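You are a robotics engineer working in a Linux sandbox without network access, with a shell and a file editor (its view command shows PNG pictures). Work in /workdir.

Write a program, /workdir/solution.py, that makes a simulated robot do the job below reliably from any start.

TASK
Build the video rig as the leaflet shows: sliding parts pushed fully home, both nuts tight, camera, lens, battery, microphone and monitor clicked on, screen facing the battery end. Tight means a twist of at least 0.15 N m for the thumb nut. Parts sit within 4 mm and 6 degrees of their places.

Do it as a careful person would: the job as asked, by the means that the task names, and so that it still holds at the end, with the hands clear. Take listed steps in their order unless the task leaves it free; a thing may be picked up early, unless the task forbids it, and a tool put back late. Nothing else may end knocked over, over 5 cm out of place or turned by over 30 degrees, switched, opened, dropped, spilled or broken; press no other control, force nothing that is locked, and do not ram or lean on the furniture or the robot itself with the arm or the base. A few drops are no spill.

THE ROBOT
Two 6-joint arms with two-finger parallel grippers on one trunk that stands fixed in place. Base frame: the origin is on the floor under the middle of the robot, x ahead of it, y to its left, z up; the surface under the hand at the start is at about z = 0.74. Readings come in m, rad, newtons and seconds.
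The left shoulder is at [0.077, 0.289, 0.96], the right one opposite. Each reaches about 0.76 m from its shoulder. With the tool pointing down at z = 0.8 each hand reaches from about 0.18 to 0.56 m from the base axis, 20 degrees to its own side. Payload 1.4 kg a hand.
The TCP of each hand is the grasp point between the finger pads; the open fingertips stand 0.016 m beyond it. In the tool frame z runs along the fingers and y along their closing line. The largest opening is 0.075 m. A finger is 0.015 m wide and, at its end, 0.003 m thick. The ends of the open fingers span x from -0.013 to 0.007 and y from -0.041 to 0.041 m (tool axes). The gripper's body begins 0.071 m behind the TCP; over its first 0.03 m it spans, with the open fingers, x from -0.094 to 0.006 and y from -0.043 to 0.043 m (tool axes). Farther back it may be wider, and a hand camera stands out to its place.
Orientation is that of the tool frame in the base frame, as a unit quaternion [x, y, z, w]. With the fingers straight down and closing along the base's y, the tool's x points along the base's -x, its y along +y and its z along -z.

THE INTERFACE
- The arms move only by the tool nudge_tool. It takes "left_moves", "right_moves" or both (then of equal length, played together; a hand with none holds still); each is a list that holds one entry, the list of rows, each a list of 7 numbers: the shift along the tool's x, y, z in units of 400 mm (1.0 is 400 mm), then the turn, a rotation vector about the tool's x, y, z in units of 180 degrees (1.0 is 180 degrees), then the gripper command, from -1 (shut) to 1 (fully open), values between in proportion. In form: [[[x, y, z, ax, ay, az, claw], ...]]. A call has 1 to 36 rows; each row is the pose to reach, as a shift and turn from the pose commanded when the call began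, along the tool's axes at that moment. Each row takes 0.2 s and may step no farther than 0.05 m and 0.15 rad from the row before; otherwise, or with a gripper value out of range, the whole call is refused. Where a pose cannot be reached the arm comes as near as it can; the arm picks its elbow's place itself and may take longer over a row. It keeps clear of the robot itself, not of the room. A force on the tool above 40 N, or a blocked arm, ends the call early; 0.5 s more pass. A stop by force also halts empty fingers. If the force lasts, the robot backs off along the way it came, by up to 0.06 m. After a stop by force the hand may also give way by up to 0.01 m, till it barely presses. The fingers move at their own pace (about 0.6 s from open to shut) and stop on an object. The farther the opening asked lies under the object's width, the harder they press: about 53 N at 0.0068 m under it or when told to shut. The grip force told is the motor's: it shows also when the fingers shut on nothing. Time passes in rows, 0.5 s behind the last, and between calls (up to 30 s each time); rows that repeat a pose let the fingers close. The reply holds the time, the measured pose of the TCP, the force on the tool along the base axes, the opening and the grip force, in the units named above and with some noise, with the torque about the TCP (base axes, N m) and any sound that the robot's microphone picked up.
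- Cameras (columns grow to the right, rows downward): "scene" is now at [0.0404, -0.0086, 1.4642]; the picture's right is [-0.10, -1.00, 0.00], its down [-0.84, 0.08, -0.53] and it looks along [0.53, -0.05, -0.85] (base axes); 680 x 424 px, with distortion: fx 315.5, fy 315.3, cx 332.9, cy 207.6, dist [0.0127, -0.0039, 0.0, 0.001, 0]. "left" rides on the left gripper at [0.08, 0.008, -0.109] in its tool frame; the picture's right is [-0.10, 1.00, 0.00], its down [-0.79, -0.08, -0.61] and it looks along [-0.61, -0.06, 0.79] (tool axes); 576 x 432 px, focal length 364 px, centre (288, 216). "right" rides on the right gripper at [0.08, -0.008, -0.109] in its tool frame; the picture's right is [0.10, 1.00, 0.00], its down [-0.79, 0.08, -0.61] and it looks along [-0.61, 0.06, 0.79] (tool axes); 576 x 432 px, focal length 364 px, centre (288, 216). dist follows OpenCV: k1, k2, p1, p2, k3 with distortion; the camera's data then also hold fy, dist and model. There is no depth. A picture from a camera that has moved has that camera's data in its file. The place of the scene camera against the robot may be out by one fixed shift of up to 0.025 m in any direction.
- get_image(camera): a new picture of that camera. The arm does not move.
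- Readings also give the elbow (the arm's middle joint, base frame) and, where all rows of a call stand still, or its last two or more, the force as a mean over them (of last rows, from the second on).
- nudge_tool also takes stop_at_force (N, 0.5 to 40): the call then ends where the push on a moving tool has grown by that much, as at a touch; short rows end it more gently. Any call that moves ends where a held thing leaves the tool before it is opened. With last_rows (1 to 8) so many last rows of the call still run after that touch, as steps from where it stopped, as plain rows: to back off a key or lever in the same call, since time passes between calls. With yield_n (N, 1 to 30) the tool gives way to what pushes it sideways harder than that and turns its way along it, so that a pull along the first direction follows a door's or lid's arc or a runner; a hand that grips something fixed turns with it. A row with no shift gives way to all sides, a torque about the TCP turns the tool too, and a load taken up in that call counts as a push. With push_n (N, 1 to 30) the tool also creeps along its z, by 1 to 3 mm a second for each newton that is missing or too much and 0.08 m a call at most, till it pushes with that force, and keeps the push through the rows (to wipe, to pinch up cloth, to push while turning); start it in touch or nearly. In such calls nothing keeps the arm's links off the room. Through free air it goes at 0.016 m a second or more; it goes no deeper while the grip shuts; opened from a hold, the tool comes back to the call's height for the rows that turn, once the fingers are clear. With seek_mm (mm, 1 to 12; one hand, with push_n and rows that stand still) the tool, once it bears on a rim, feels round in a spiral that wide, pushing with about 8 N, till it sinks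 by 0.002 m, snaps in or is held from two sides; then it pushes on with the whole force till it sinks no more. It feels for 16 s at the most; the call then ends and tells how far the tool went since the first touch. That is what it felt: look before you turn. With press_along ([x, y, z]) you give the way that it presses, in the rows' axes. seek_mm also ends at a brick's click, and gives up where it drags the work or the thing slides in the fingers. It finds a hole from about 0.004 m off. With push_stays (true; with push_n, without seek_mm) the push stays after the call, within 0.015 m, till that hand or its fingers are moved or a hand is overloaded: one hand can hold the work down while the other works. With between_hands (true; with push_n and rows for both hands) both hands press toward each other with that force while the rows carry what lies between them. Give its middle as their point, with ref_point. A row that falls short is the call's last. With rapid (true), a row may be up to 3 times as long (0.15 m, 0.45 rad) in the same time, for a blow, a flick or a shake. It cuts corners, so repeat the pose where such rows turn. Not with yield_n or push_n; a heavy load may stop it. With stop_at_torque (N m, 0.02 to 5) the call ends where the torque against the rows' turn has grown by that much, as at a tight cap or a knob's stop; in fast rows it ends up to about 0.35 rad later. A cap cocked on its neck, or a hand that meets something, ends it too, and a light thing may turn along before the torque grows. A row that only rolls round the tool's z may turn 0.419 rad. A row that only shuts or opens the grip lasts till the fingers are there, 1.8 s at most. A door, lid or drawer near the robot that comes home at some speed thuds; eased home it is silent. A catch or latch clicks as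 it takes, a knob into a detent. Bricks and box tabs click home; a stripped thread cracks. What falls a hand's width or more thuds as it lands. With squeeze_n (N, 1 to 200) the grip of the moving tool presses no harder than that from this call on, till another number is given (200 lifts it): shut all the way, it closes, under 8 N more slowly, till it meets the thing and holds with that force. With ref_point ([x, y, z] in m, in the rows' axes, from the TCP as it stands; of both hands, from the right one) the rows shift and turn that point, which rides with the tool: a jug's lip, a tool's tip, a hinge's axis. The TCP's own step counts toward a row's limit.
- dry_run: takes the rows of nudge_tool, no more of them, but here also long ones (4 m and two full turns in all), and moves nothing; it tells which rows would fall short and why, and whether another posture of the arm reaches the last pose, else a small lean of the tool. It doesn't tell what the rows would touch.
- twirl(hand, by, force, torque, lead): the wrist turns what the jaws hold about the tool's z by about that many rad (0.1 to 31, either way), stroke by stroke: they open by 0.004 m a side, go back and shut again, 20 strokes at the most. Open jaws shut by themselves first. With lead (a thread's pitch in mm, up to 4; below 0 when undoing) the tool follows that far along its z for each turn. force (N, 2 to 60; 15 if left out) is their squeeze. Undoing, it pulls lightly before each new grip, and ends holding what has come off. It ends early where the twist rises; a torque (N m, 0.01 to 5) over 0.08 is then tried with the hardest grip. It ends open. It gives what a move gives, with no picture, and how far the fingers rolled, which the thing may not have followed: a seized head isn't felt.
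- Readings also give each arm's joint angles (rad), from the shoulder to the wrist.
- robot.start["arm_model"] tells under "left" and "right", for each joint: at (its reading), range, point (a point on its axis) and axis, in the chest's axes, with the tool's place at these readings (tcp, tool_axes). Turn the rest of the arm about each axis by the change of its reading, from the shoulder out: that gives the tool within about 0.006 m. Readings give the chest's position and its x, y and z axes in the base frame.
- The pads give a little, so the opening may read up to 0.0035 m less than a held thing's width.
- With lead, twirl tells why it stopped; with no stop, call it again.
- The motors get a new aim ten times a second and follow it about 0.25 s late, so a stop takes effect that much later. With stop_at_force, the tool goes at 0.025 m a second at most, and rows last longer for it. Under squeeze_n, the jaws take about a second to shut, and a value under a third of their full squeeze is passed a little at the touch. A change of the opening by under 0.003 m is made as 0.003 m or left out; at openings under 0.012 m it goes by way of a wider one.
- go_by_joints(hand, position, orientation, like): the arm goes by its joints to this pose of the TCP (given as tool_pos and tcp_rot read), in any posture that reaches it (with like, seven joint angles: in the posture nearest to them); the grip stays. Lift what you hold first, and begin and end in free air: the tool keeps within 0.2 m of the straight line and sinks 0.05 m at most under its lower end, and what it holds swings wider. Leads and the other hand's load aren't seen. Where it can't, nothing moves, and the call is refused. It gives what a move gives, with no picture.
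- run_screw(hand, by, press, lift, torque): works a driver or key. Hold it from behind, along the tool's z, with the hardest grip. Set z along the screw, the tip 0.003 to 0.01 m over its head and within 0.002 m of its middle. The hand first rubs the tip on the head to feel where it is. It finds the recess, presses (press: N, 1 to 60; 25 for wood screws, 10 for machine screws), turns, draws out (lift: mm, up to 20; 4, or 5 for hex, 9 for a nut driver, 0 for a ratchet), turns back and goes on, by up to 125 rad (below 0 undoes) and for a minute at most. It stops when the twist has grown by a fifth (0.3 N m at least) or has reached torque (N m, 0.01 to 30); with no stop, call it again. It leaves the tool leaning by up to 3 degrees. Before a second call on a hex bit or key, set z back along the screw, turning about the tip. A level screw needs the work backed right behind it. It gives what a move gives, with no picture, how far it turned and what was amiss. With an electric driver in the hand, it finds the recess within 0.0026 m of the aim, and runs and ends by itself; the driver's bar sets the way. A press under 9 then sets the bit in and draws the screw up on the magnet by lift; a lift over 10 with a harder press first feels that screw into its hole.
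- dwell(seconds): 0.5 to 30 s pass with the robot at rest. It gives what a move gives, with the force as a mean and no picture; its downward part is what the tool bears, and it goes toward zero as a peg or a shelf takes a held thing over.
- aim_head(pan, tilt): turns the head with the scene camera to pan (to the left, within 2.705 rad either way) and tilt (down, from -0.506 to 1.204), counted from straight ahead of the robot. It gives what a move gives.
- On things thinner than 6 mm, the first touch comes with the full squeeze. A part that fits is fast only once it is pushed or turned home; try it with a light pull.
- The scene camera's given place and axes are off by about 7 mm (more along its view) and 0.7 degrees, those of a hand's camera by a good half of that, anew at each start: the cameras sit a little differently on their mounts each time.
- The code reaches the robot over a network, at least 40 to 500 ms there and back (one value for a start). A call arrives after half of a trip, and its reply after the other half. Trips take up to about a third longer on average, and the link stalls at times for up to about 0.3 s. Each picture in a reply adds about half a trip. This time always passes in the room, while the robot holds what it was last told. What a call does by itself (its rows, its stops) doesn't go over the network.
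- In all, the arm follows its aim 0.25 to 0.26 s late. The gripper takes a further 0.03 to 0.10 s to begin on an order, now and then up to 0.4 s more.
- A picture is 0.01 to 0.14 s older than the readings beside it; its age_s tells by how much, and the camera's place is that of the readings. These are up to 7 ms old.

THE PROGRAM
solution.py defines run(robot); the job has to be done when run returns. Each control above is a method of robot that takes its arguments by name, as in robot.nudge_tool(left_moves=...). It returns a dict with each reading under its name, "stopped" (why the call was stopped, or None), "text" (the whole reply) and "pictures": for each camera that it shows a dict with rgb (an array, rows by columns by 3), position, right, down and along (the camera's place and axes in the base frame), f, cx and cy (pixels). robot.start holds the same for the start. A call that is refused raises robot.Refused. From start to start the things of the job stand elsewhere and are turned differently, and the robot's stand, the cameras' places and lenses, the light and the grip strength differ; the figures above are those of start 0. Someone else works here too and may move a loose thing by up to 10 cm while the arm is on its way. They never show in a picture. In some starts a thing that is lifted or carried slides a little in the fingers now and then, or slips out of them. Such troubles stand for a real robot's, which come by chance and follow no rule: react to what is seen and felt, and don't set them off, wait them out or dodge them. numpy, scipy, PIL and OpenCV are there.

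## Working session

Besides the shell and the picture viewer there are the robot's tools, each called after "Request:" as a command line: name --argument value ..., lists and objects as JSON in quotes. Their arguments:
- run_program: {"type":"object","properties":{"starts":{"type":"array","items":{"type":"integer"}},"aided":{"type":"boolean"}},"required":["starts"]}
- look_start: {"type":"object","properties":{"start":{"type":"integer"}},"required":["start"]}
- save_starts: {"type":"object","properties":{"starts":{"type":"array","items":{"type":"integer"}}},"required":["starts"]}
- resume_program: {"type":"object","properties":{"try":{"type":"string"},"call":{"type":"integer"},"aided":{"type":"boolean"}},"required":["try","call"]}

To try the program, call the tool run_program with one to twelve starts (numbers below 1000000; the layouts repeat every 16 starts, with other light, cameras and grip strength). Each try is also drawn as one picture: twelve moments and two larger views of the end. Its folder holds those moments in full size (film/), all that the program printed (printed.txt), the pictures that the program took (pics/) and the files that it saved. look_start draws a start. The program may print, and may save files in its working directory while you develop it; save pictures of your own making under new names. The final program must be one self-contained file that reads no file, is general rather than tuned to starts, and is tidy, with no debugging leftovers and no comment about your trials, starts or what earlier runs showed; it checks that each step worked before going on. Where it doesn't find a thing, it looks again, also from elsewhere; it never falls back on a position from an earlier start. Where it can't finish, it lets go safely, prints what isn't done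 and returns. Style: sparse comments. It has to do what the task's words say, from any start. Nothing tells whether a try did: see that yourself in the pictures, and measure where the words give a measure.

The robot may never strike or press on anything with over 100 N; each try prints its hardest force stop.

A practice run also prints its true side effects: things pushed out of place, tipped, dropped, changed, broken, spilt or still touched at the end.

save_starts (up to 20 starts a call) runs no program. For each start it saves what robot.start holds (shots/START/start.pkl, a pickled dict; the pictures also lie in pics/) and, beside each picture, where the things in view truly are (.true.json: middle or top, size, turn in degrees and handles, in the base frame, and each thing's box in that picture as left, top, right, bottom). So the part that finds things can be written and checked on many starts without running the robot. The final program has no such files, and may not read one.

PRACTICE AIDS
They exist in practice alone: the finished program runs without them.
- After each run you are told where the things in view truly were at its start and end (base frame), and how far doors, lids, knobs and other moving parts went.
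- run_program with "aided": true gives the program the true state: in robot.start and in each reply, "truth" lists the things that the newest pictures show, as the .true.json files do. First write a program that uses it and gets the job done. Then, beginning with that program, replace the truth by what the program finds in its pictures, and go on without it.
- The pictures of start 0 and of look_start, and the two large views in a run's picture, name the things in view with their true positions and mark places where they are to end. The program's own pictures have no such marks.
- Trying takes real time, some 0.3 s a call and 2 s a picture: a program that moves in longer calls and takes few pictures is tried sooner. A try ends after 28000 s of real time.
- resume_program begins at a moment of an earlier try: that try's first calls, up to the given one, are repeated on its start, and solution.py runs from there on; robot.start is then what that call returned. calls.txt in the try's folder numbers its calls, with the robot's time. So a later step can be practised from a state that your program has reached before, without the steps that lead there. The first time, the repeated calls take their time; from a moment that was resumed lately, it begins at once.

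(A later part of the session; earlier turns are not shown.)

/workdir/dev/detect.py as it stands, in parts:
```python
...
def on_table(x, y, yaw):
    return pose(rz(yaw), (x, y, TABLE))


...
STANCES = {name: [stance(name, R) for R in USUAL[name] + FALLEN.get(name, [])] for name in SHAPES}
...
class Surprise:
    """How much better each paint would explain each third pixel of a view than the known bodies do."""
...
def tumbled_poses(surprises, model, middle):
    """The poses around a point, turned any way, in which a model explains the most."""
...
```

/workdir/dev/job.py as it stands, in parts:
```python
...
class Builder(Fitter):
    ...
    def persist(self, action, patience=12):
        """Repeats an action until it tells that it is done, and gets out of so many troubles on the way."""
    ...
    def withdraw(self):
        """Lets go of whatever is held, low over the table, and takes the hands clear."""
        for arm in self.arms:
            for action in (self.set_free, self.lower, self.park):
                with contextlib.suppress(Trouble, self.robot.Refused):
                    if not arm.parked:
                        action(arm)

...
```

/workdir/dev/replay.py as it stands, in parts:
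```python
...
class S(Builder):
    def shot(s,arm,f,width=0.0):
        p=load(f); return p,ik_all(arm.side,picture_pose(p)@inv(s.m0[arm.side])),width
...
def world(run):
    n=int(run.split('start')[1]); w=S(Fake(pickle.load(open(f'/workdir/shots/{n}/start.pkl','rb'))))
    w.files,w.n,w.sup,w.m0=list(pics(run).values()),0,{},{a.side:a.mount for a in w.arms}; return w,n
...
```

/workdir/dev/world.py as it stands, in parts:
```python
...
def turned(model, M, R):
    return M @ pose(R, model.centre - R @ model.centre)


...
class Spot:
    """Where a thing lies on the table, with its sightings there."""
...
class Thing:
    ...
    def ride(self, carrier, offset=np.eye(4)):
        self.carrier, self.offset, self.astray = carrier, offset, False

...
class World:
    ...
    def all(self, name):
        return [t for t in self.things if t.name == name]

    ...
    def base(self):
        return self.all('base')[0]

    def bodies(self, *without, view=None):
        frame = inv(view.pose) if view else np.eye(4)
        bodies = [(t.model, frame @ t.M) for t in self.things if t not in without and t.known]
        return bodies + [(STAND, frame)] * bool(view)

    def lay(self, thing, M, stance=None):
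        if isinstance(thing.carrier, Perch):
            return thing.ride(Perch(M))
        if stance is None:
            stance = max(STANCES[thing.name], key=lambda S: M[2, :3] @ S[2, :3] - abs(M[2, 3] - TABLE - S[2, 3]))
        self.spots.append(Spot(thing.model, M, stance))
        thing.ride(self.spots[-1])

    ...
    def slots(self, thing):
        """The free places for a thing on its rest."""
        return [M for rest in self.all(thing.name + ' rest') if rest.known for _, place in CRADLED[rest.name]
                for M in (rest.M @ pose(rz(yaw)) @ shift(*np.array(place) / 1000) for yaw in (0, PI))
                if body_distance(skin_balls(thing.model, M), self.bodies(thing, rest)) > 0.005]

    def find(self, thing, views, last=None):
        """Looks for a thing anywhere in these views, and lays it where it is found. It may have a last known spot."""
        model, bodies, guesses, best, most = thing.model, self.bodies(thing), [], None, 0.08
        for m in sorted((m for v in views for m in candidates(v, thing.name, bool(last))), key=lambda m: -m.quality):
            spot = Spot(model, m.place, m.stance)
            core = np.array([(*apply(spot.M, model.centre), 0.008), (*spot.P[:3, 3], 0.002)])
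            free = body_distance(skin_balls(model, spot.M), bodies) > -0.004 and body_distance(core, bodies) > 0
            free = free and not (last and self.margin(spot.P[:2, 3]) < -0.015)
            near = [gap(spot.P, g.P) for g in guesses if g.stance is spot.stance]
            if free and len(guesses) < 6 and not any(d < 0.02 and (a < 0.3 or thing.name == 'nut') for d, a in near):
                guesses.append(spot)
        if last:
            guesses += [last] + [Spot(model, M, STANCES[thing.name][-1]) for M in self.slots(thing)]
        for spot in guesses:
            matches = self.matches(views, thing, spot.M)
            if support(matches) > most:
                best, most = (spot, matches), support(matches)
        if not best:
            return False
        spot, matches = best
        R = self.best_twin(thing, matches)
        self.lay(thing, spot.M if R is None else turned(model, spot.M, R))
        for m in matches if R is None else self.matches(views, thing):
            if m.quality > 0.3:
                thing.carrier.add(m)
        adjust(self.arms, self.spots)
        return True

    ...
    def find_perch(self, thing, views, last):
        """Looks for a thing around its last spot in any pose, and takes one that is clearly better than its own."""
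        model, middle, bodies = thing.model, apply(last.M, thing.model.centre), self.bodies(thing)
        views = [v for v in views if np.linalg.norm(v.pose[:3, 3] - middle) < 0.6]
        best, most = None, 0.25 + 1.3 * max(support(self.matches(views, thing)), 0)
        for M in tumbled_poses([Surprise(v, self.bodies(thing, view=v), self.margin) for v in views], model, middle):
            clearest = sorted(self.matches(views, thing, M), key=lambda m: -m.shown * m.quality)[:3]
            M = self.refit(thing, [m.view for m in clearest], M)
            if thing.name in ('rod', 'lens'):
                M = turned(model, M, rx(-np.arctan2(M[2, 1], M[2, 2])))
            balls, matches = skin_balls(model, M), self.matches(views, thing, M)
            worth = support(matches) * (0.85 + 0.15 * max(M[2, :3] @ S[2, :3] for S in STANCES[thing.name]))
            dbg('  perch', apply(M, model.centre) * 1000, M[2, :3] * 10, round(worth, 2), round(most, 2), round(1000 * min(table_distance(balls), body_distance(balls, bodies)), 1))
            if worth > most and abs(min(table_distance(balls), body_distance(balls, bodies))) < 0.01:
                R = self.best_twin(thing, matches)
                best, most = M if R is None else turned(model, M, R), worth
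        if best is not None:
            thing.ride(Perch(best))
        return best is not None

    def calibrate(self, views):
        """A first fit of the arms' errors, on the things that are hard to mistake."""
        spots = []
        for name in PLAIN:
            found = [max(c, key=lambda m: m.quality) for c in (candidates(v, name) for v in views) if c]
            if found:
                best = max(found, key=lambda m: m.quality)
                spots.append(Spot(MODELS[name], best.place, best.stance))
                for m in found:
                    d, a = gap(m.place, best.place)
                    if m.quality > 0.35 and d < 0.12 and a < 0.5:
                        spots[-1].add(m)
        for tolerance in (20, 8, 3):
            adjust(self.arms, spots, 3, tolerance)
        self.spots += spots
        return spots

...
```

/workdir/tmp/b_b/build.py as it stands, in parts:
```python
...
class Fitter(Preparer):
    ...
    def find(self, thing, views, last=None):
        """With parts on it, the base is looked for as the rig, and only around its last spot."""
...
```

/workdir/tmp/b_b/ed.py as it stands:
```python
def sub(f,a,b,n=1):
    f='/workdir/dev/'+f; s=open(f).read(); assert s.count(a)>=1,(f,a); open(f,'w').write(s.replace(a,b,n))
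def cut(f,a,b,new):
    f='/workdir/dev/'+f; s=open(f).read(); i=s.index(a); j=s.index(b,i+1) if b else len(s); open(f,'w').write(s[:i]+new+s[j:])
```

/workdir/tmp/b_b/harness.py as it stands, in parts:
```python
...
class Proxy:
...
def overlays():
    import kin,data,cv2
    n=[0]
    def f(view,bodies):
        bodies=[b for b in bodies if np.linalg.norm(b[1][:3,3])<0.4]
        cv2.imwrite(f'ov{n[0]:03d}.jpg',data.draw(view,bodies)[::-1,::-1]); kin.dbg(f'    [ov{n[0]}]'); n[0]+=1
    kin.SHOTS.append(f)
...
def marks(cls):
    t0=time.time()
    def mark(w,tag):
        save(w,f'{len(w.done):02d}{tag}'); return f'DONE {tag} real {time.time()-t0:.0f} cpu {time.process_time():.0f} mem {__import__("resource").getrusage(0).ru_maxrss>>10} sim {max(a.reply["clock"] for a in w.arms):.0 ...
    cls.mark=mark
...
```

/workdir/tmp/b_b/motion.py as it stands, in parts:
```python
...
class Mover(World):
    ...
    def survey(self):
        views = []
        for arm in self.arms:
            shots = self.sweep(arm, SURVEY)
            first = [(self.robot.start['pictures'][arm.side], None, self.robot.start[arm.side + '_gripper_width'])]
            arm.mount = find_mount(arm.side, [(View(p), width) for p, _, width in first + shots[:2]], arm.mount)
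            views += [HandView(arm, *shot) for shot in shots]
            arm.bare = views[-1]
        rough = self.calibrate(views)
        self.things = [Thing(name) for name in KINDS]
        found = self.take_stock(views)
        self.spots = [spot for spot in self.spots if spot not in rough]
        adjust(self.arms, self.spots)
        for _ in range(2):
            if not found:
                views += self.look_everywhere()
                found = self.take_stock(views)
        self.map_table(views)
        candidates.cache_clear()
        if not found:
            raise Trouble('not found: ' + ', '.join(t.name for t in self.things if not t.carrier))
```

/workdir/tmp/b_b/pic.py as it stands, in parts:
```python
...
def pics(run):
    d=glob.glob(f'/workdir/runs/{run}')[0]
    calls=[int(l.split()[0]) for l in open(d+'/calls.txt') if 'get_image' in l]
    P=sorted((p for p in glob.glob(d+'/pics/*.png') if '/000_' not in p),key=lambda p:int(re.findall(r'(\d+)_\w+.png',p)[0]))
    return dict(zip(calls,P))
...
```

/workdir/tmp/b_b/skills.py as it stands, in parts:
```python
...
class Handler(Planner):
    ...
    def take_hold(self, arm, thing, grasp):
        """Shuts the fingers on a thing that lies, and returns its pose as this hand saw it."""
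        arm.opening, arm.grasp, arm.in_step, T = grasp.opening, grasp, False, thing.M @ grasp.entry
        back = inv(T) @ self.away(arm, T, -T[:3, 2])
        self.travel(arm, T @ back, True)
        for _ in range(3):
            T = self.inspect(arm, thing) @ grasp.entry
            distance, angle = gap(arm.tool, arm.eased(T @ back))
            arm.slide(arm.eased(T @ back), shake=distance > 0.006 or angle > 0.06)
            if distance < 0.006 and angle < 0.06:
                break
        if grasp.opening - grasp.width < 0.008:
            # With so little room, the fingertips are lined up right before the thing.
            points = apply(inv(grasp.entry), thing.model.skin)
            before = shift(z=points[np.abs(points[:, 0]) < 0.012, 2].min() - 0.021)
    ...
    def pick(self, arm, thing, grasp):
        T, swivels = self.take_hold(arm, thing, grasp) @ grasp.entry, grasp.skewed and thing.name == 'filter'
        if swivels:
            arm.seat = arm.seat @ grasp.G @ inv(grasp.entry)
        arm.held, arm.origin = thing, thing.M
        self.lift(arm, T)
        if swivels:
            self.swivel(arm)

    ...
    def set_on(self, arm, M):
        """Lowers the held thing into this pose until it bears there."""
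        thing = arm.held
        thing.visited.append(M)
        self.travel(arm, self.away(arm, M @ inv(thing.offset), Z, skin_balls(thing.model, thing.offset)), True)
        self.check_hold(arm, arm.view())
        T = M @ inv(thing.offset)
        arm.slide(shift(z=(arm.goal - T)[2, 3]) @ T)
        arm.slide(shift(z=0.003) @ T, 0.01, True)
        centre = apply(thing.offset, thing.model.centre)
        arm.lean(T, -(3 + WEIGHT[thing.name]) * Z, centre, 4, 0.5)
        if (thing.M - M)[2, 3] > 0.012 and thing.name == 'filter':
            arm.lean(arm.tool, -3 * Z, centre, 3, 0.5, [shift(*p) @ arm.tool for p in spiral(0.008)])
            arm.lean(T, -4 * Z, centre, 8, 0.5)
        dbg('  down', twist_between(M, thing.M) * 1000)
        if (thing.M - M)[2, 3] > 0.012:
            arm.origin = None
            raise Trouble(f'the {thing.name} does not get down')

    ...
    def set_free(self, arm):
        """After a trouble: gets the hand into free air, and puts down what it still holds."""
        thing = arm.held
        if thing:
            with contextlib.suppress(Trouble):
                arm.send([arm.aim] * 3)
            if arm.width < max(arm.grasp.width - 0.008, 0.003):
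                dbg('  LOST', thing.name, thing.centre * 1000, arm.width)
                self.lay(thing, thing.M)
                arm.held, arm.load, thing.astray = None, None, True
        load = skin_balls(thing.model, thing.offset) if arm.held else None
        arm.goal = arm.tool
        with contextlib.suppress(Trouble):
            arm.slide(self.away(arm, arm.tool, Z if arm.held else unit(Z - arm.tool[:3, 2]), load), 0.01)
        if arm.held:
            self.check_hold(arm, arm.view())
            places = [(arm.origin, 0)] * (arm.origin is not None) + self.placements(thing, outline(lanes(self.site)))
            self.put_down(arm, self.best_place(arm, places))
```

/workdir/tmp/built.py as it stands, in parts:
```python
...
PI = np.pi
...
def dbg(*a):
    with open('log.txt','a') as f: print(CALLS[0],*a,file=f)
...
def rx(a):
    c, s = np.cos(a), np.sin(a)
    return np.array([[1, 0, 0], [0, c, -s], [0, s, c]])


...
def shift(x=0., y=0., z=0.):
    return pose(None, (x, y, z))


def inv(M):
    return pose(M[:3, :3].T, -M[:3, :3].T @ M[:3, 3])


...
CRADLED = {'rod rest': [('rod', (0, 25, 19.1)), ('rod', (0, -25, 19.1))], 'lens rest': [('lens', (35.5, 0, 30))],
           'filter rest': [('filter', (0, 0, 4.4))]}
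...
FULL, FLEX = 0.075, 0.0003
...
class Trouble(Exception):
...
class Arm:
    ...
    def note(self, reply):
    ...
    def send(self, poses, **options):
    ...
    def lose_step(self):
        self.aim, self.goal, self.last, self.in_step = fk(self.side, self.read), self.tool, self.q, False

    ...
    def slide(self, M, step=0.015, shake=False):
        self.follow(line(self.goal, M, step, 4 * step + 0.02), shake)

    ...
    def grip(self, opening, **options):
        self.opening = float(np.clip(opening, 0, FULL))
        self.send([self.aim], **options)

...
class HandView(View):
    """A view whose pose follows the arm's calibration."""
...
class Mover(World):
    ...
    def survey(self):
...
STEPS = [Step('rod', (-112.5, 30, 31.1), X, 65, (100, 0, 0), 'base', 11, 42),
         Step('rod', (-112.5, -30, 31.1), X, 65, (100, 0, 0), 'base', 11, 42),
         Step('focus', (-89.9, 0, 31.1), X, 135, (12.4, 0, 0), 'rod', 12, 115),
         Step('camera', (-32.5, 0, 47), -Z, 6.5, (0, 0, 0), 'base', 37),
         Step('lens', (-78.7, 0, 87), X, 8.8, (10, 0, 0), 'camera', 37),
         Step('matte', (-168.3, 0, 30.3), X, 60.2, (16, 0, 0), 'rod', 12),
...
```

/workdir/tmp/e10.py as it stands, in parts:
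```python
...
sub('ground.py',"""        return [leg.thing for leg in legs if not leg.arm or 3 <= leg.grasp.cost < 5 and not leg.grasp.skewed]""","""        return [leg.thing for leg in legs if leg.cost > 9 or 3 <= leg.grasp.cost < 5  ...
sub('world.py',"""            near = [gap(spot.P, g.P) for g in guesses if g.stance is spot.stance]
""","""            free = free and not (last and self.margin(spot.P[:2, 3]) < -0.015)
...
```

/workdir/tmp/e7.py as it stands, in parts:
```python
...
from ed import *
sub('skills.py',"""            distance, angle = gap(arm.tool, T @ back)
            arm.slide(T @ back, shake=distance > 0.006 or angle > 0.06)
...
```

```bash
cd /workdir/dev; python - <<'E'
from ed import *
sub('world.py','''        for M in tumbled_poses([Surprise(v, self.bodies(thing, view=v), self.margin) for v in views], model, middle):
''','''        poses = tumbled_poses([Surprise(v, self.bodies(thing, view=v), self.margin) for v in views], model, middle)
        for M in poses + [turned(model, M, rx(PI)) for M in poses[:2]]:
''')
sub('world.py','''            guesses += [last] + [Spot(model, M, STANCES[thing.name][-1]) for M in self.slots(thing)]
''','''            guesses += [last] * isinstance(last, Spot)
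            guesses += [Spot(model, M, STANCES[thing.name][-1]) for M in self.slots(thing)]
''')
sub('motion.py','''            if found:
                break
''','''            if (found or attempt) and thing.loose and thing.name not in CRADLED:
                found = self.find_perch(thing, views, spot) or found
            if found:
                break
''')
sub('motion.py','''        for _ in range(2):
            if not found:''','''        for _ in range(3):
            if not found:''')
sub('skills.py','arm.held, arm.origin = thing, thing.M\n','arm.held, arm.origin = thing, thing.M if isinstance(thing.carrier, Spot) else None\n')
E
cat /workdir/tmp/a.txt; cat harness.py entry.py; sed -n 1,75p arm.py
```

```text
108 165 plat:5/2 focu:2/0 batt:2/2 mic:4/2 came:7/1 matt:2/0 moni:2/1 nut:2/179 nut:2/172 rod:- rod:27/14 filt:3/0 lens:9/1
import sys,os,pickle,time,glob,traceback; sys.path.insert(0,'/workdir/dev')
import numpy as np
np.set_printoptions(precision=1,suppress=True,linewidth=170)
T0=time.time(); CAP=7800
class Proxy:
    def __init__(s,robot,n=0): s.r,s.start,s.n,s.truth,s.log=robot,robot.start,n,[],[]
    def __getattr__(s,k):
        f=getattr(s.r,k)
        if k=='Refused': return f
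        def g(**kw):
            if time.time()-T0>CAP: raise RuntimeError('time cap')
            r=f(**kw); s.n+=1
            if r.get('truth'):
                s.truth=r['truth']
                with open('truth.pkl','ab') as f_: pickle.dump((s.n,r['truth']),f_)
            return r
        return g
def save(w,tag):
    r=w.robot; keep=[(a.robot,a.blocks,a.reply) for a in w.arms]; w.robot=None
    for a in w.arms: a.robot,a.blocks,a.reply=None,{},None
    import copyreg,vision
    names={id(m):k for k,m in vision.MODELS.items()}
    class P(pickle.Pickler):
        def persistent_id(s,o): return names.get(id(o)) if isinstance(o,vision.Model) else str(sys.modules['grasps'].STEPS.index(o)) if type(o).__name__=='Step' else None
    P(open(f'ck_{tag}.pkl','wb')).dump((w.__dict__,r.n)); sys.modules['kin'].dbg(f'[ck {tag} call {r.n}]')
    w.robot=r
    for a,k in zip(w.arms,keep): a.robot,a.blocks,a.reply=k
def load(cls,robot,path):
    import vision
    class U(pickle.Unpickler):
        def persistent_load(s,k): return sys.modules['grasps'].STEPS[int(k)] if k.isdigit() else vision.MODELS[k]
    d,n=U(open(glob.glob(path)[0],'rb')).load(); w=cls.__new__(cls); w.__dict__=d; w.robot=robot and Proxy(robot,n)
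    for a in w.arms: a.robot=w.robot
    if robot:
        import kin,cv2; cv2.setNumThreads(1); kin.LOG.append(open('log.txt','w')); overlays()
        for a in w.arms: a.note(robot.start)
    return w
def overlays():
    import kin,data,cv2
    n=[0]
    def f(view,bodies):
        bodies=[b for b in bodies if np.linalg.norm(b[1][:3,3])<0.4]
        cv2.imwrite(f'ov{n[0]:03d}.jpg',data.draw(view,bodies)[::-1,::-1]); kin.dbg(f'    [ov{n[0]}]'); n[0]+=1
    kin.SHOTS.append(f)
def picview(w,path,width=0.0):
    import json,cv2,data,explore,kin,arm as A
    side='left' if 'left' in os.path.basename(path) else 'right'
    p=json.load(open(path[:-3]+'json')); p['rgb']=cv2.imread(path)[...,::-1]
    return A.HandView(w.arms[side=='right'],p,kin.ik_all(side,data.campose(p)@kin.inv(explore.CAM[side])),width)
def begin(cls,robot):
    import kin,cv2; cv2.setNumThreads(1); kin.LOG.append(open('log.txt','w')); overlays()
    return cls(Proxy(robot)),int(os.getcwd().split('start')[-1])
def marks(cls):
    t0=time.time()
    def mark(w,tag):
        save(w,f'{len(w.done):02d}{tag}'); return f'DONE {tag} real {time.time()-t0:.0f} cpu {time.process_time():.0f} mem {__import__("resource").getrusage(0).ru_maxrss>>10} sim {max(a.reply["clock"] for a in w.arms):.0f}'
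    cls.mark=mark
def go(cls,robot,path=None):
    import job,kin
    marks(cls)
    w=load(cls,robot,path) if path else begin(cls,robot)[0]
    kin.STAMP.append(lambda: w.robot.n if w.robot else 0)
    try:
        try: w.build() if not path else w.carry_on()
        except (job.Trouble,robot.Refused) as e: kin.dbg('STOPPED',e); print('Stopped',e)
        w.withdraw()
    except Exception: kin.dbg('CRASH',traceback.format_exc()); print('CRASH'); save(w,'crash')
# entry.py name RUNPREFIX.. : pushes during each entry
import sys,re,glob
name=sys.argv[1]
for d in sorted(sum([glob.glob(f'/workdir/runs/{p}*') for p in sys.argv[2:]],[])):
    cur=None; out=[]
    for l in open(d+'/log.txt'):
        m=re.match(r'(\d+)\s+hold (\w+)',l)
        if m: cur=m[2]
        if re.match(r'\d+ (push on|DONE|TROUBLE)',l) or 'fitted' in l:
            if out: print(d[-11:],' '.join(out), '|',re.sub(r'\s+',' ',l)[:62].split('[')[0])
            out=[]; cur=None
        m=re.match(r'(\d+)\s+push (\S+) (\S+) \[(.*?)\] \[(.*?)\] \[(.*?)\]',l)
        if m and cur==name:
            p=[float(x) for x in m[4].split()]; f=[float(x) for x in m[6].split()]
            k=0 if name in('rod','focus','lens','matte','battery') else 2
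            lat=(sum(x*x for x in p)-p[k]**2)**.5
            out.append(f'{float(m[2]):.0f}/{m[3]}:{p[k]*(1 if k==0 else -1):.1f}'+(f'({lat:.0f})' if m[2]=='5.0' else ''))
import contextlib
import re
from space import *

STIFFNESS = np.array([80., 80, 80, 12, 10, 10])
FRICTION = np.array([4, 12, 8, 8, 7, 7]) / 1000
SHAKE = np.array([12, 22, -20, 20, 18, 18]) / 1000
FULL, FLEX = 0.075, 0.0003
Q_LOW = np.maximum(Q_MIN, [-9, -9, FORE_BEND + 0.08, -9, -9, -9])
# An arm differs from its readings by six joint offsets, three shares of the droop and a shift as a whole.
USUAL_ERRORS = np.array([0, -8, 0, 0, 0, 0, 1, 0, 0, 0, 0, 0]) / 1000
ERROR_SPREAD = np.array([6, 9, 7, 50, 35, 40, 0.6, 0.8, 1, 15, 10, 8]) / 1000


class Trouble(Exception):
    pass


class Hopeless(Trouble):
    """A trouble that another try would not mend."""


class Missing(Trouble):
    """A thing is not where it was thought to be, and has to be looked for."""

    def __init__(self, thing):
        super().__init__(f'the {thing.name} is not where it was')
        thing.astray = True


def picture_pose(picture):
    axes = np.array([picture[k] for k in ('right', 'down', 'along')]).T
    return pose(Rot.from_matrix(axes).as_matrix(), picture['position'])


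def droop(q):
    """Rough gravity moments at the shoulder, elbow and wrist."""
    wrist = 1.6 * np.sin(q[..., 1] + q[..., 2] + q[..., 3])
    elbow = wrist + 4.8 * np.sin(q[..., 1] + q[..., 2] - FORE_BEND)
    return np.stack([elbow + 7.6 * np.sin(q[..., 1]), elbow, wrist], -1)


class Arm:
    """One arm. Poses and joint angles are the true ones, as far as the calibration knows them."""

    def __init__(self, robot, side):
        self.robot, self.side = robot, side
        self.errors = USUAL_ERRORS
        self.bias, self.opening, self.load, self.held, self.blocks = np.zeros(6), FULL, None, None, {}
        self.parked, self.busy, self.popped, self.sound = False, False, False, None
        self.note(robot.start)
        self.lose_step()
        picture = robot.start['pictures'][side]
        self.mount = inv(self.aim) @ picture_pose(picture)
        J = self.sensitivity(self.read, self.aim[:3, 3])[:3] / [[0.002], [0.005], [0.002]]
        # Whatever the joints' errors, the fingertips read within some millimetres of their true place.
        self.tip_firmness = J.T @ J

    def note(self, reply):
        s, self.reply = self.side, reply
        q = np.delete(reply[s + '_joint angles'], 2)
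        J = jacobian(s, q)[:3]
        self.read = q + J.T @ np.linalg.solve(J @ J.T + 0.02 * np.eye(3), reply[s + '_tool_pos'] - fk(s, q)[:3, 3])
        self.width, self.force = reply[s + '_gripper_width'], np.array(reply[s + '_wrist_force'])
        for sound in re.findall('snap|pop', ' '.join(re.findall('heard.*', reply['text']))):
            self.popped |= sound == 'pop' and not self.clicked
            self.sound = sound

    @property
    def clicked(self):
        return self.sound == 'snap'

    def error_at(self, q):
        e = np.broadcast_to(self.errors[:6], q.shape).copy()
        e[..., 1:4] += self.errors[6:9] * droop(q)
```

```bash
cd /workdir/dev; sed -n 836,843p /workdir/runs/049_start114/calls.txt | cut -c1-150; cat build.py
```

```text
836 1625.9 s nudge_tool
837 1626.8 s nudge_tool
838 1629.0 s nudge_tool
839 1630.2 s nudge_tool
840 1631.6 s nudge_tool
841 1632.4 s go_by_joints
842 1636.0 s nudge_tool
843 1636.1 s get_image
from ground import *

# Shifts of the aim across the way, and how wide the part is stirred there.
PECKS = np.array([(0, 0, 4), (0, 0, 8), (0, 4, 8), (0, -4, 8), (0, 0, 8), (4, 0, 8), (-4, 0, 8)]) / 1000


def vagueness(view, model, M, others, point):
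    """The variances of a model's pose at a point that a view like this would leave."""
    e, info, A = Edges(view, model, M, others, 2, 300), np.linalg.inv(spread(0.003, 0.02)), adjoint(shift(*-point))
    if e.n >= 8:
        J = e.offsets(M)[1] / np.sqrt(1 + 0.4 * np.bincount(e.group)[e.group, None])
        info += J.T @ J
    return np.diag(A @ np.linalg.inv(info) @ A.T)


class Fitter(Preparer):
    """Looks at the rig, and gets a held part into its seat there."""

    def rig(self, *without):
        return rig_model(tuple(step for step in STEPS if step in self.done and step not in without))

    def beside_rig(self, view):
        return self.bodies(*(t for t in self.things if self.base in (t, t.carrier)), view=view)

    def find(self, thing, views, last=None):
        """With parts on it, the base is looked for as the rig, and only around its last spot."""
        if thing is not self.base or not self.done:
            return super().find(thing, views, last)
        model, matches = self.rig(), []
        for view, (x, y, yaw) in itertools.product(views[-3:], RNG.normal(size=(30, 3)) * [0.04, 0.04, 0.2]):
            M = inv(view.pose) @ last.M @ pose(rz(yaw), (x, y, 0))
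            matches.append(Match(view, model, M, doubt(view, model, M, 0.012, 0.1), self.bodies(view=view)))
        best = max(matches, key=lambda m: m.quality * min(m.shown, 0.6))
        if best.quality * min(best.shown, 0.6) > 0.16:
            self.lay(thing, best.place)
        return thing.known

    def vantage(self, arm, step, T):
        """A tool pose near T from which the rig shows well past the hand and its load."""
        thing = arm.held
        held, load, found = [(thing.model, inv(arm.mount) @ thing.offset)], skin_balls(thing.model, thing.offset), []
        for move in itertools.product((-0.12, -0.06, 0, 0.06, 0.12), (-0.1, -0.05, 0, 0.05, 0.1), (0.01, 0.05)):
            q, room = arm.solve(shift(*move) @ T)
            if room > 0.02 and self.clearance(arm, q, self.bodies(thing), load=load) > 0.012:
                M = inv(arm.at(q) @ arm.mount) @ self.base.M
                variances = vagueness(arm.glance, self.rig(), M, held, step.mouth)
                found.append((variances @ [1, 1, 1, 0.01, 0.01, 0.01] + 5e-5 * np.dot(move, move), move))
        return shift(*min(found, default=(0, 0.01 * Z))[1]) @ T

    def overlook(self, thing, step):
        """Takes an empty hand to where it sees well how deep a part sits on the rig."""
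        B, point, found = self.base.M, apply(thing.offset, thing.model.centre), []
        for arm in self.arms:
            poses = [pose(rexp(RNG.normal(size=3) * 0.25) @ rz(RNG.uniform(-PI, PI)) @ DOWN, thing.centre)
                     @ shift(*RNG.uniform((-0.07, -0.08, -0.2), (0.07, 0.08, -0.07))) for _ in range(150)]
            qs, room = arm.solve(poses)
            for q in qs[room > 0.06][:30]:
                if self.clearance(arm, q, self.bodies(), FULL) > 0.022:
                    M = inv(arm.at(q) @ arm.mount) @ B
                    rig, part = (self.rig(step), M), (thing.model, M @ thing.offset)
                    variances = (vagueness(arm.bare, *rig, [part], point)
                                 + vagueness(arm.bare, *part, [rig], thing.model.centre))
                    found.append((variances[:3] @ np.abs(step.way) * (1 + 0.5 * arm.parked), arm, q))
        if not found:
            raise Trouble(f'no hand can look at the {step.name}')
        _, arm, q = min(found, key=lambda f: f[0])
        dbg('  overlook', arm.side, round(np.sqrt(_) * 1000, 2), len(found))
        arm.opening = 0
        self.travel(arm, arm.at(q), True)
        return arm

    def see_rig(self, view, model, parts=()):
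        """The rig's match in this view, or None. The parts are on the rig, but not in its model."""
        M = inv(view.pose) @ self.base.M
        others, matches = [(t.model, M @ t.offset) for t in parts] + self.beside_rig(view), []
        for slide, spin in ((0.003, 0.025), (0.012, 0.1)):
            matches.append(Match(view, model, M, doubt(view, model, M, slide, spin), others))
            if matches[-1].score > 0.45:
                break
        match = max(matches, key=lambda m: m.score - 0.08 * matches.index(m))
        dbg('  rig', f'{match.score:.2f} {match.colours:.2f}', match.n, twist_between(M, match.M) * 1000, len(matches)); parts or shot(view, [(model, match.M)] + others)
        if match.score < 0.28 or match.colours < 0.5:
            return None
        if np.trace(match.cov[3:, 3:]) < 0.015 ** 2:
            self.lay(self.base, match.place)
            self.base.carrier.add(match)
            adjust(self.arms, self.spots)
            self.site = self.base.M
        return match

    def see_host(self, view, step, B):
        """The rig's pose as the part that takes the new one shows it, given that it is close to B."""
        host, rest = (rig_model(tuple(s for s in self.done if (s.name == step.host) == k), (step.host == 'base') == k)
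                      for k in (True, False))
        M, A = inv(view.pose) @ B, adjoint(shift(*step.mouth))
        others = [(rest, M)] * bool(rest) + self.beside_rig(view)
        fit = Fit(view, host, M, A @ spread(0.001, 0.004) @ A.T, others)
        dbg('  host', f'{fit.score:.2f}', fit.n, twist_between(M @ shift(*step.mouth), fit.M @ shift(*step.mouth)) * 1000); shot(view, [(host, fit.M)] + others)
        return view.pose @ fit.M

    def see_fitted(self, arm, thing, step):
        """Measures how deep a part sits on the rig. Returns the rig's pose as this hand sees it, or None."""
        view, model = arm.view(), self.rig(step)
        rig = self.see_rig(view, model, [thing])
        M = rig.M if rig else inv(view.pose) @ self.base.M
        A, way = adjoint(inv(thing.offset)), np.r_[step.way, 0, 0, 0] * (0.01 if step.depth > 0.03 else 0.005)
        cov = rig.cov if rig else doubt(view, model, M, 0.003, 0.02)
        cov = A @ cov @ A.T + spread(0.0007, 0.008) + np.outer(way, way)
        part = Match(view, thing.model, M @ thing.offset, cov, [(model, M)] + self.beside_rig(view))
        twist = twist_between(M @ thing.offset, part.M)
        depth = self.depth(thing, step, self.base.M) + np.linalg.norm(way) * way @ np.linalg.solve(cov, twist)
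        dbg('  fitted', step.name, f'{part.score:.2f} {part.colours:.2f} {part.shown:.2f} depth {depth * 1000:.1f} of {step.depth * 1000}', twist * 1000); shot(view, [(model, M), (thing.model, part.M)])
        if part.score * part.colours < 0.25:
            return None
        thing.ride(self.base, step.at(min(depth, step.depth + 0.002)))
        return part.place @ inv(thing.offset)

    def depth(self, thing, step, B):
        """How far the part's leading point is past the mouth of its seat."""
        return (apply(inv(B) @ thing.M, step.lead) - step.mouth) @ step.way

    def poise(self, arm, step, B, aside=np.zeros(3), within=0.0007):
        offset = arm.held.offset
        arm.settle(B @ shift(*aside) @ step.at(-0.005) @ inv(offset), within, apply(offset, step.lead))

    def push(self, arm, thing, step, B, depth, force, aside=np.zeros(3), rows=4, wiggle=0.5, stir=0.0):
        """Aims the part at a depth with a force on top, stirs it so wide, and tells how deep it is then."""
        M, lead = B @ shift(*aside) @ step.at(depth) @ shift(*step.lead), thing.offset @ shift(*step.lead)
        axes, poses = np.array([Y, np.cross(step.way, Y), step.way]), []
        for k, p in enumerate(spiral(stir)):
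            rock = np.linalg.norm(p) * np.array([2.5 * np.sin(1.7 * k), 2.5 * np.cos(1.7 * k), 5 * np.sin(1.25 * k)])
            poses.append(M @ pose(rexp(rock @ axes), p @ axes) @ inv(lead))
        # The filter holds the matte box home while it goes in.
        load = force * step.way + 4 * X * (step.name == 'filter' and force > 0 and depth > 0.01)
        arm.lean(M @ inv(lead), B[:3, :3] @ load, lead[:3, 3], rows, wiggle, poses)
        dbg('  push', round(depth * 1000, 1), force, (apply(inv(B) @ thing.M, step.lead) - step.mouth) * 1000, rlog((inv(B) @ thing.M)[:3, :3]) * 1000, arm.force @ B[:3, :3])
        return self.depth(thing, step, B) - FLEX * force

    def peck(self, arm, step, B, aside, stir):
        """Brings the part up to the mouth of its seat, pushes lightly, and tells how deep it gets."""
        arm.slide(B @ shift(*aside) @ step.at(0.002) @ inv(arm.held.offset), shake=True)
        if stir:
            depth = np.clip(self.depth(arm.held, step, B), 0, 0.002)
            self.push(arm, arm.held, step, B, depth, 2.3, aside, 3, stir=stir)
        return self.push(arm, arm.held, step, B, 0.005, 3, aside, 6)

    def threads(self, arm, step, B):
        """Gives the nut a first turn, and tells whether it withstands a light pull then."""
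        thing, B = arm.held, B @ shift(*(apply(inv(B) @ arm.held.M, step.lead) - step.mouth) * [1, 1, 0])
        arm.slide(B @ step.at(0.005) @ step.twist @ inv(thing.offset), 0.028)
        thing.offset = thing.offset @ inv(step.twist)
        before = self.push(arm, thing, step, B, 0.002, 1)
        if before - self.push(arm, thing, step, B, before - 0.002, -3) < 0.0012:
            return True
        thing.offset = thing.offset @ step.twist
        arm.slide(B @ step.at(-0.005) @ inv(thing.offset), 0.028)
        return False

    def enter(self, arm, step, anchor):
        thing = arm.held
        sight = unit(step.mouth - (step.at(0) @ inv(thing.offset) @ arm.mount)[:3, 3])
        hand = placed(step.at(0) @ inv(thing.offset), hand_shape(arm.side, round(1000 * arm.width)))
        side = max(pm(unit(np.cross(step.way, sight))),
                   key=lambda s: body_distance(hand, [(self.rig(), shift(*-0.007 * s))]))
        rim = (X * np.sign(side[0] + 1e-9) if step.name == 'filter' else side) * (0.006 if step.name == 'nut' else 0.007)
        for attempt, (u, v, stir) in enumerate(PECKS):
            if attempt % 4 == 0:
                self.poise(arm, step, anchor, rim, 0.0012)
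                view = arm.view()
                self.check_hold(arm, view)
                B = self.see_host(view, step, anchor)
                # A touch on the rim tells how far the picture misjudges the distance.
                likely, error = 3 * sight * (sight @ step.way) + step.way, self.peck(arm, step, B, rim, 0)
                B = B @ shift(*likely * np.clip(error, -0.004, 0.003) / (likely @ step.way))
                B = B @ shift(*step.way * min(error + 0.004, 0))
                self.push(arm, thing, step, B, -0.005, 0, rim, 3, 0)
            aside = u * side + v * np.cross(step.way, side)
            self.poise(arm, step, B, aside)
            depth = self.peck(arm, step, B, aside, stir)
            if 0.0008 < depth < step.caught:
                depth = self.push(arm, thing, step, B, 0.005, 6, rows=2, stir=0.004)
            if depth > step.caught and (step.name != 'nut' or self.threads(arm, step, B)):
                return B
            self.push(arm, thing, step, B, -0.005, 0, aside, 3, 0)
        raise Trouble(f'the {step.name} does not go on')

    def drive(self, arm, thing, step, B, depth):
        """Slides the part on to this depth, harder and with some rocking where it lags. Tells how deep it gets."""
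        reached, force, stuck = self.depth(thing, step, B), 2, False
        while reached < depth - 0.002 and force <= min(step.force, 12):
            aim, before = min(reached + 0.02, depth), reached
            reached = self.push(arm, thing, step, B, aim, force, rows=int((aim - reached) / 0.003) + 2,
                                stir=0.003 * (stuck and reached < depth - 0.005))
            stuck = reached < before + 0.003
            force += 2 * (stuck or reached < aim - 0.008)
        return reached

    def bring(self, arm, step):
        thing = arm.held
        thing.offset, arm.seat, arm.origin = (M @ inv(arm.grasp.turn) for M in (thing.offset, arm.seat, arm.origin))
        self.travel(arm, self.vantage(arm, step, self.base.M @ step.at(-0.012) @ inv(thing.offset)), True)
        view = arm.view()
        self.check_hold(arm, view)
        rig = self.see_rig(view, self.rig())
        if not rig:
            raise Missing(self.base)
        hand = placed(step.at(step.held) @ inv(thing.offset), hand_shape(arm.side, round(1000 * arm.width)))
        if body_distance(hand, [(self.rig(), np.eye(4))]) < -0.0015:
            raise Trouble(f'the {step.name} has slid in the fingers')
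        B = self.see_host(view, step, rig.place)
        self.travel(arm, B @ step.at(-0.012) @ inv(thing.offset))
        return B
```

```bash
cd /workdir/dev; python - <<'E'
from ed import *
sub('skills.py','arm.held, arm.origin = thing, thing.M if isinstance(thing.carrier, Spot) else None\n','arm.held, arm.origins = thing, [thing.M] * isinstance(thing.carrier, Spot)\n')
sub('skills.py','arm.origin = None','arm.origins = []')
sub('skills.py','[(arm.origin, 0)] * (arm.origin is not None) + ','[(M, 0) for M in arm.origins] + ')
sub('build.py','''        thing = arm.held
        thing.offset, arm.seat, arm.origin = (M @ inv(arm.grasp.turn) for M in (thing.offset, arm.seat, arm.origin))
''','''        thing = arm.held
        thing.offset, arm.seat, *arm.origins = (M @ inv(arm.grasp.turn) for M in (thing.offset, arm.seat, *arm.origins))
''')
E
grep -n "origin\b" *.py | grep -v "^geom\|^harness"
cat > droptest.py <<'E'
import sys,os,time; sys.path.insert(0,'/workdir/dev')
import harness,job,kin
from job import *
class D(Builder):
    DROPS={}
    def carry_on(s):
        for step in STEPS:
            if step in s.done: continue
            s.step=step; s.persist(s.advance); dbg(s.mark(step.name))
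    def bring(s,arm,step):
        B=super().bring(arm,step)
        d=s.DROPS.pop(STEPS.index(step),None)
        if d is not None:
            arm.slide(shift(*B[:3,:3]@np.array(d)/1000)@arm.goal)
            arm.grip(FULL); arm.send([arm.aim]*4)
            arm.slide(shift(z=0.05)@arm.goal); arm.grip(0)
            raise Trouble('INJECTED DROP')
        return B
E
cat > /workdir/solution.py <<'E'
import sys; sys.path.insert(0,'/workdir/dev')
def run(robot):
    import harness,droptest,replay,kin,traceback,numpy as np
    from job import STEPS,on_table,HandView,Trouble
    harness.CAP=2400
    w,n=replay.world('049_start114'); w.survey()
    P=replay.pics('049_start114'); A={a.side:a for a in w.arms}
    w.lay(w.base,on_table(0.325,-0.143,np.radians(-93))); w.site=w.base.M
    for s in STEPS[:8]:
        t=next(t for t in w.all(s.name) if t.lying); t.ride(w.base,s.place); w.done[s]=t
    v=[]
    for c in P:
        if 848<c<884:
            a=A['left' if 'left' in P[c] else 'right']; v.append(HandView(a,*w.shot(a,P[c])))
    m=w.all('monitor')[0]; sp=m.carrier; m.carrier=None; w.find(m,v,sp)
    pl=w.all('plate')[0]; w.lay(pl,w.base.M@STEPS[8].place); pl.astray=True
    del w.views
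    w.__class__=droptest.D; harness.marks(droptest.D); droptest.D.DROPS={9:(-14,0,0),11:(45,0,25),12:(0,0,0)}
    w.robot=harness.Proxy(robot,840); kin.LOG[:]=[open('log.txt','w')]; harness.overlays(); kin.STAMP.append(lambda:w.robot.n if w.robot else 0)
    for a in w.arms: a.robot=w.robot; a.note(robot.start); a.lose_step(); a.opening=0
    w.arms[0].parked=True
    try: w.carry_on()
    except Exception: kin.dbg(traceback.format_exc())
    w.withdraw()
E
```

```text
detect.py:6:    """The pose of a part that lies turned by R, with its middle over the origin and the table at z = 0."""
```

Request:
resume_program --try "049_start114" --call 840

```text
start 114: the program ran to its end; ended at 2464 s after 334 calls; force stops 0; side effects: none; picture: runs/051_start114/film.png
truly, at the start (base frame, m): rig base middle [0.49, 0.093, 0.769], turned -130.0 degrees; support rod middle [0.275, 0.323, 0.759], turned -155.0 degrees; support rod middle [0.32, 0.344, 0.759], turned -155.0 degrees; focus unit middle [0.449, 0.269, 0.774], turned -91.0 degrees; matte box middle [0.595, 0.301, 0.794], turned 150.0 degrees; filter frame middle [0.44, 0.43, 0.795], turned -118.0 degrees; top plate middle [0.676, -0.383, 0.749], turned 118.0 degrees; box camera middle [0.402, -0.247, 0.769], turned -26.0 degrees; camera lens middle [0.29, -0.008, 0.77], turned -172.0 degrees; rig battery middle [0.271, -0.273, 0.756], turned -86.0 degrees; thumb nut middle [0.259, -0.341, 0.748], turned -29.0 degrees; thumb nut middle [0.529, -0.071, 0.748], turned 35.0 degrees; camera microphone middle [0.319, -0.437, 0.755], turned 170.0 degrees; camera monitor middle [0.377, -0.124, 0.752], turned 9.0 degrees; rod rest middle [0.298, 0.334, 0.749], turned -65.0 degrees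; filter rest middle [0.44, 0.43, 0.755], turned -118.0 degrees
truly, at the end (base frame, m): rig base middle [0.324, -0.141, 0.769], turned -93.0 degrees; support rod middle [0.36, -0.03, 0.771], turned -96.0 degrees; support rod middle [0.301, -0.027, 0.771], turned -96.0 degrees; focus unit middle [0.315, -0.049, 0.792], turned -93.0 degrees; matte box middle [0.334, 0.031, 0.811], turned -93.0 degrees; filter frame middle [0.332, 0.019, 0.837], turned -93.0 degrees; top plate middle [0.325, -0.109, 0.866], turned -94.0 degrees; box camera middle [0.326, -0.109, 0.831], turned -93.0 degrees; camera lens middle [0.331, -0.031, 0.827], turned 177.0 degrees; rig battery middle [0.322, -0.184, 0.817], turned 87.0 degrees; thumb nut middle [0.324, -0.06, 0.876], turned -180.0 degrees; thumb nut middle [0.529, -0.071, 0.748], turned 35.0 degrees; camera microphone middle [0.319, -0.437, 0.755], turned 170.0 degrees; camera monitor middle [0.34, 0.512, 0.782], turned 135.0 degrees; rod rest middle [0.298, 0.334, 0.749], turned -65.0 degrees; filter rest middle [0.439, 0.429, 0.755], turned -118.0 degrees
```

```bash
cd /workdir/runs/051_start114; grep -v "push \|\[ov\|stroke" log.txt | cut -c1-170 | tail -75
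```

```text
1048   perch [328.1 -64.3 873.7] [ 9.9 -1.5  0.1] 0.81 1.47 -2.9
1048   perch [327.9 -63.5 874. ] [ 2.9 -9.6  0.2] 0.81 1.47 -2.8
1085   not found nut [325.4 -63.2 870.4] was [325.4 -63.2 870.4] [ 0.2 -1.   0. ]
1085   tumbled 5.72 18
1085   perch [327.8 -64.  873.9] [-9.9 -1.7  0.1] 1.1 1.69 -2.7
1085   perch [329.4 -62.3 873.6] [ 0.9 -9.9  0.4] 0.09 1.69 -2.8
1085   perch [327.1 -63.9 872.8] [ 9.6 -1.1 -2.5] -0.18 1.69 -4.0
1085   perch [328.6 -63.  873.9] [-7.  -7.1  0.2] -0.34 1.69 -3.0
1085   perch [326.2 -60.  877.7] [-9.4 -3.4  0.8] 0.2 1.69 0.6
1085   perch [325.9 -62.3 874. ] [-2.3 -9.7 -1.2] -0.16 1.69 -3.6
1085   perch [326.7 -63.3 872.5] [ 8.8  4.6 -1.1] -0.13 1.69 -4.3
1085   perch [327.9 -64.3 874. ] [10.   0.6  0.1] 0.98 1.69 -2.4
1085   perch [332.2 -63.6 869.7] [ 1.4  9.4 -3. ] -0.2 1.69 -3.6
1085   perch [324.7 -55.3 880.2] [-7.   3.7 -6.2] -0.38 1.69 -1.9
1085   perch [326.2 -60.7 877.4] [-9.9  0.2  1. ] 0.06 1.69 0.9
1085   perch [327.9 -63.8 873.7] [3.8 9.2 0.1] 0.97 1.69 -3.1
1085 TROUBLE there is no way to take the nut
1093   not found nut [325.4 -63.2 870.4] was [325.4 -63.2 870.4] [ 0.2 -1.   0. ]
1129   not found nut [325.4 -63.2 870.4] was [325.4 -63.2 870.4] [ 0.2 -1.   0. ]
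1129   tumbled 3.59 22
1129   perch [327.4 -57.6 876.3] [-0.7 -3.4 -9.4] -0.16 0.82 -1.7
1129   perch [329.9 -65.9 871. ] [1.4 9.5 2.7] -0.32 0.82 -4.2
1129   perch [332.  -65.1 866.8] [ 8.5  5.1 -1.1] -0.42 0.82 -3.8
1129   perch [327.1 -59.6 872.6] [-1.5 -9.9  0.1] 0.45 0.82 -4.0
1129   perch [328.1 -65.4 874.9] [-7.2  0.1 -7. ] -0.22 0.82 -3.9
1129   perch [327.4 -59.3 876.5] [-1.2  2.4 -9.6] -0.19 0.82 -2.1
1129   perch [326.6 -64.3 876.7] [-9.2  0.7 -3.9] -0.04 0.82 -2.1
1129   perch [328.  -59.6 875.1] [ 9.5  1.5 -2.9] -0.09 0.82 -2.5
1129   perch [328.8 -61.1 873.4] [-9.9 -1.6  0.1] 0.52 0.82 -3.3
1129   perch [327.6 -64.1 875.8] [ 7.1  0.9 -7. ] -0.2 0.82 -3.3
1129   perch [323.  -56.7 880.2] [2.2 7.5 6.2] -0.29 0.82 -0.5
1129   perch [328.5 -62.3 877.1] [ 0.2 -8.9 -4.6] -0.25 0.82 -1.6
1136   not found nut [325.4 -63.2 870.4] was [325.4 -63.2 870.4] [ 0.2 -1.   0. ]
1136   tumbled 4.37 21
1136   perch [328.7 -62.1 873.5] [ 9.4 -3.3 -0. ] 0.49 1.0 -3.3
1136   perch [326.  -59.9 871.9] [ 5.7 -8.2  0.1] 0.49 1.0 -4.2
1136   perch [328.8 -62.2 873.2] [-9.9  1.5  0. ] 0.57 1.0 -3.5
1136   perch [323.6 -57.9 879.3] [-7.2 -3.3  6.1] -0.41 1.0 -0.2
1136   perch [327.4 -64.2 875.2] [ 2.8 -6.6 -6.9] -0.27 1.0 -4.0
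1136   perch [327.5 -63.7 873.2] [-2.3  6.7  7.1] -0.37 1.0 -3.3
1136   perch [323.3 -58.8 878.3] [ 4.3  7.9 -4.3] -0.3 1.0 -0.8
1136   perch [324.6 -59.3 881.4] [-3.4  3.8 -8.6] -0.17 1.0 0.4
1136   perch [327.2 -64.  871.2] [ 9.8  2.1 -0.1] 0.44 1.0 -4.1
1136   perch [324.8 -58.7 879.2] [ 3.4 -7.6  5.6] -0.4 1.0 -0.7
1136   perch [326.6 -57.2 874. ] [9.5 3.  0.1] 0.02 1.0 -2.9
1136   perch [324.3 -63.9 881.8] [5.1 6.8 5.3] -0.38 1.0 4.9
1172   not found nut [325.4 -63.2 870.4] was [325.4 -63.2 870.4] [ 0.2 -1.   0. ]
1172   tumbled 6.09 22
1172   perch [326.6 -57.  876.2] [-1.3  9.9  0.5] 0.15 1.53 -0.8
1172   perch [324.3 -58.9 879.1] [-6.3 -0.7 -7.7] -0.45 1.53 0.3
1172   perch [329.5 -62.6 875. ] [ 4.4 -4.6 -7.7] -0.59 1.53 -2.7
1172   perch [323.9 -61.1 878.9] [ 4.3 -6.1  6.6] -0.31 1.53 2.4
1172   perch [326.3 -59.9 872.5] [-9.3  3.6 -0.4] 0.06 1.53 -4.1
1172   perch [328.8 -60.4 873.4] [7.  7.1 0.1] 0.87 1.53 -3.3
1172   perch [327.4 -58.4 875.9] [ 5.9  0.3 -8.1] -0.27 1.53 -2.5
1172   perch [327.  -60.1 874.6] [-6.  -7.7  2.2] -0.29 1.53 -2.0
1172   perch [325.6 -57.1 872.2] [-2.   9.8  0.2] 0.19 1.53 -4.3
1172   perch [326.  -58.3 874.3] [ 1.1 -9.5  3. ] -0.37 1.53 -2.7
1172   perch [326.  -58.3 874.5] [-2.9 -9.6  0.3] 0.96 1.53 -2.2
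1172   perch [324.  -58.7 878. ] [-7.3 -0.2  6.8] -0.51 1.53 -0.5
1172 TROUBLE the nut is nowhere to be seen
1172 Traceback (most recent call last):
  File "solution.py", line 22, in run
    try: w.carry_on()
         ~~~~~~~~~~^^
  File "/workdir/dev/droptest.py", line 9, in carry_on
    s.step=step; s.persist(s.advance); dbg(s.mark(step.name))
                 ~~~~~~~~~^^^^^^^^^^^
  File "/workdir/dev/job.py", line 260, in persist
    self.search(thing)
    ~~~~~~~~~~~^^^^^^^
  File "/workdir/dev/motion.py", line 149, in search
    raise Hopeless(f'the {thing.name} is nowhere to be seen')
arm.Hopeless: the nut is nowhere to be seen
```

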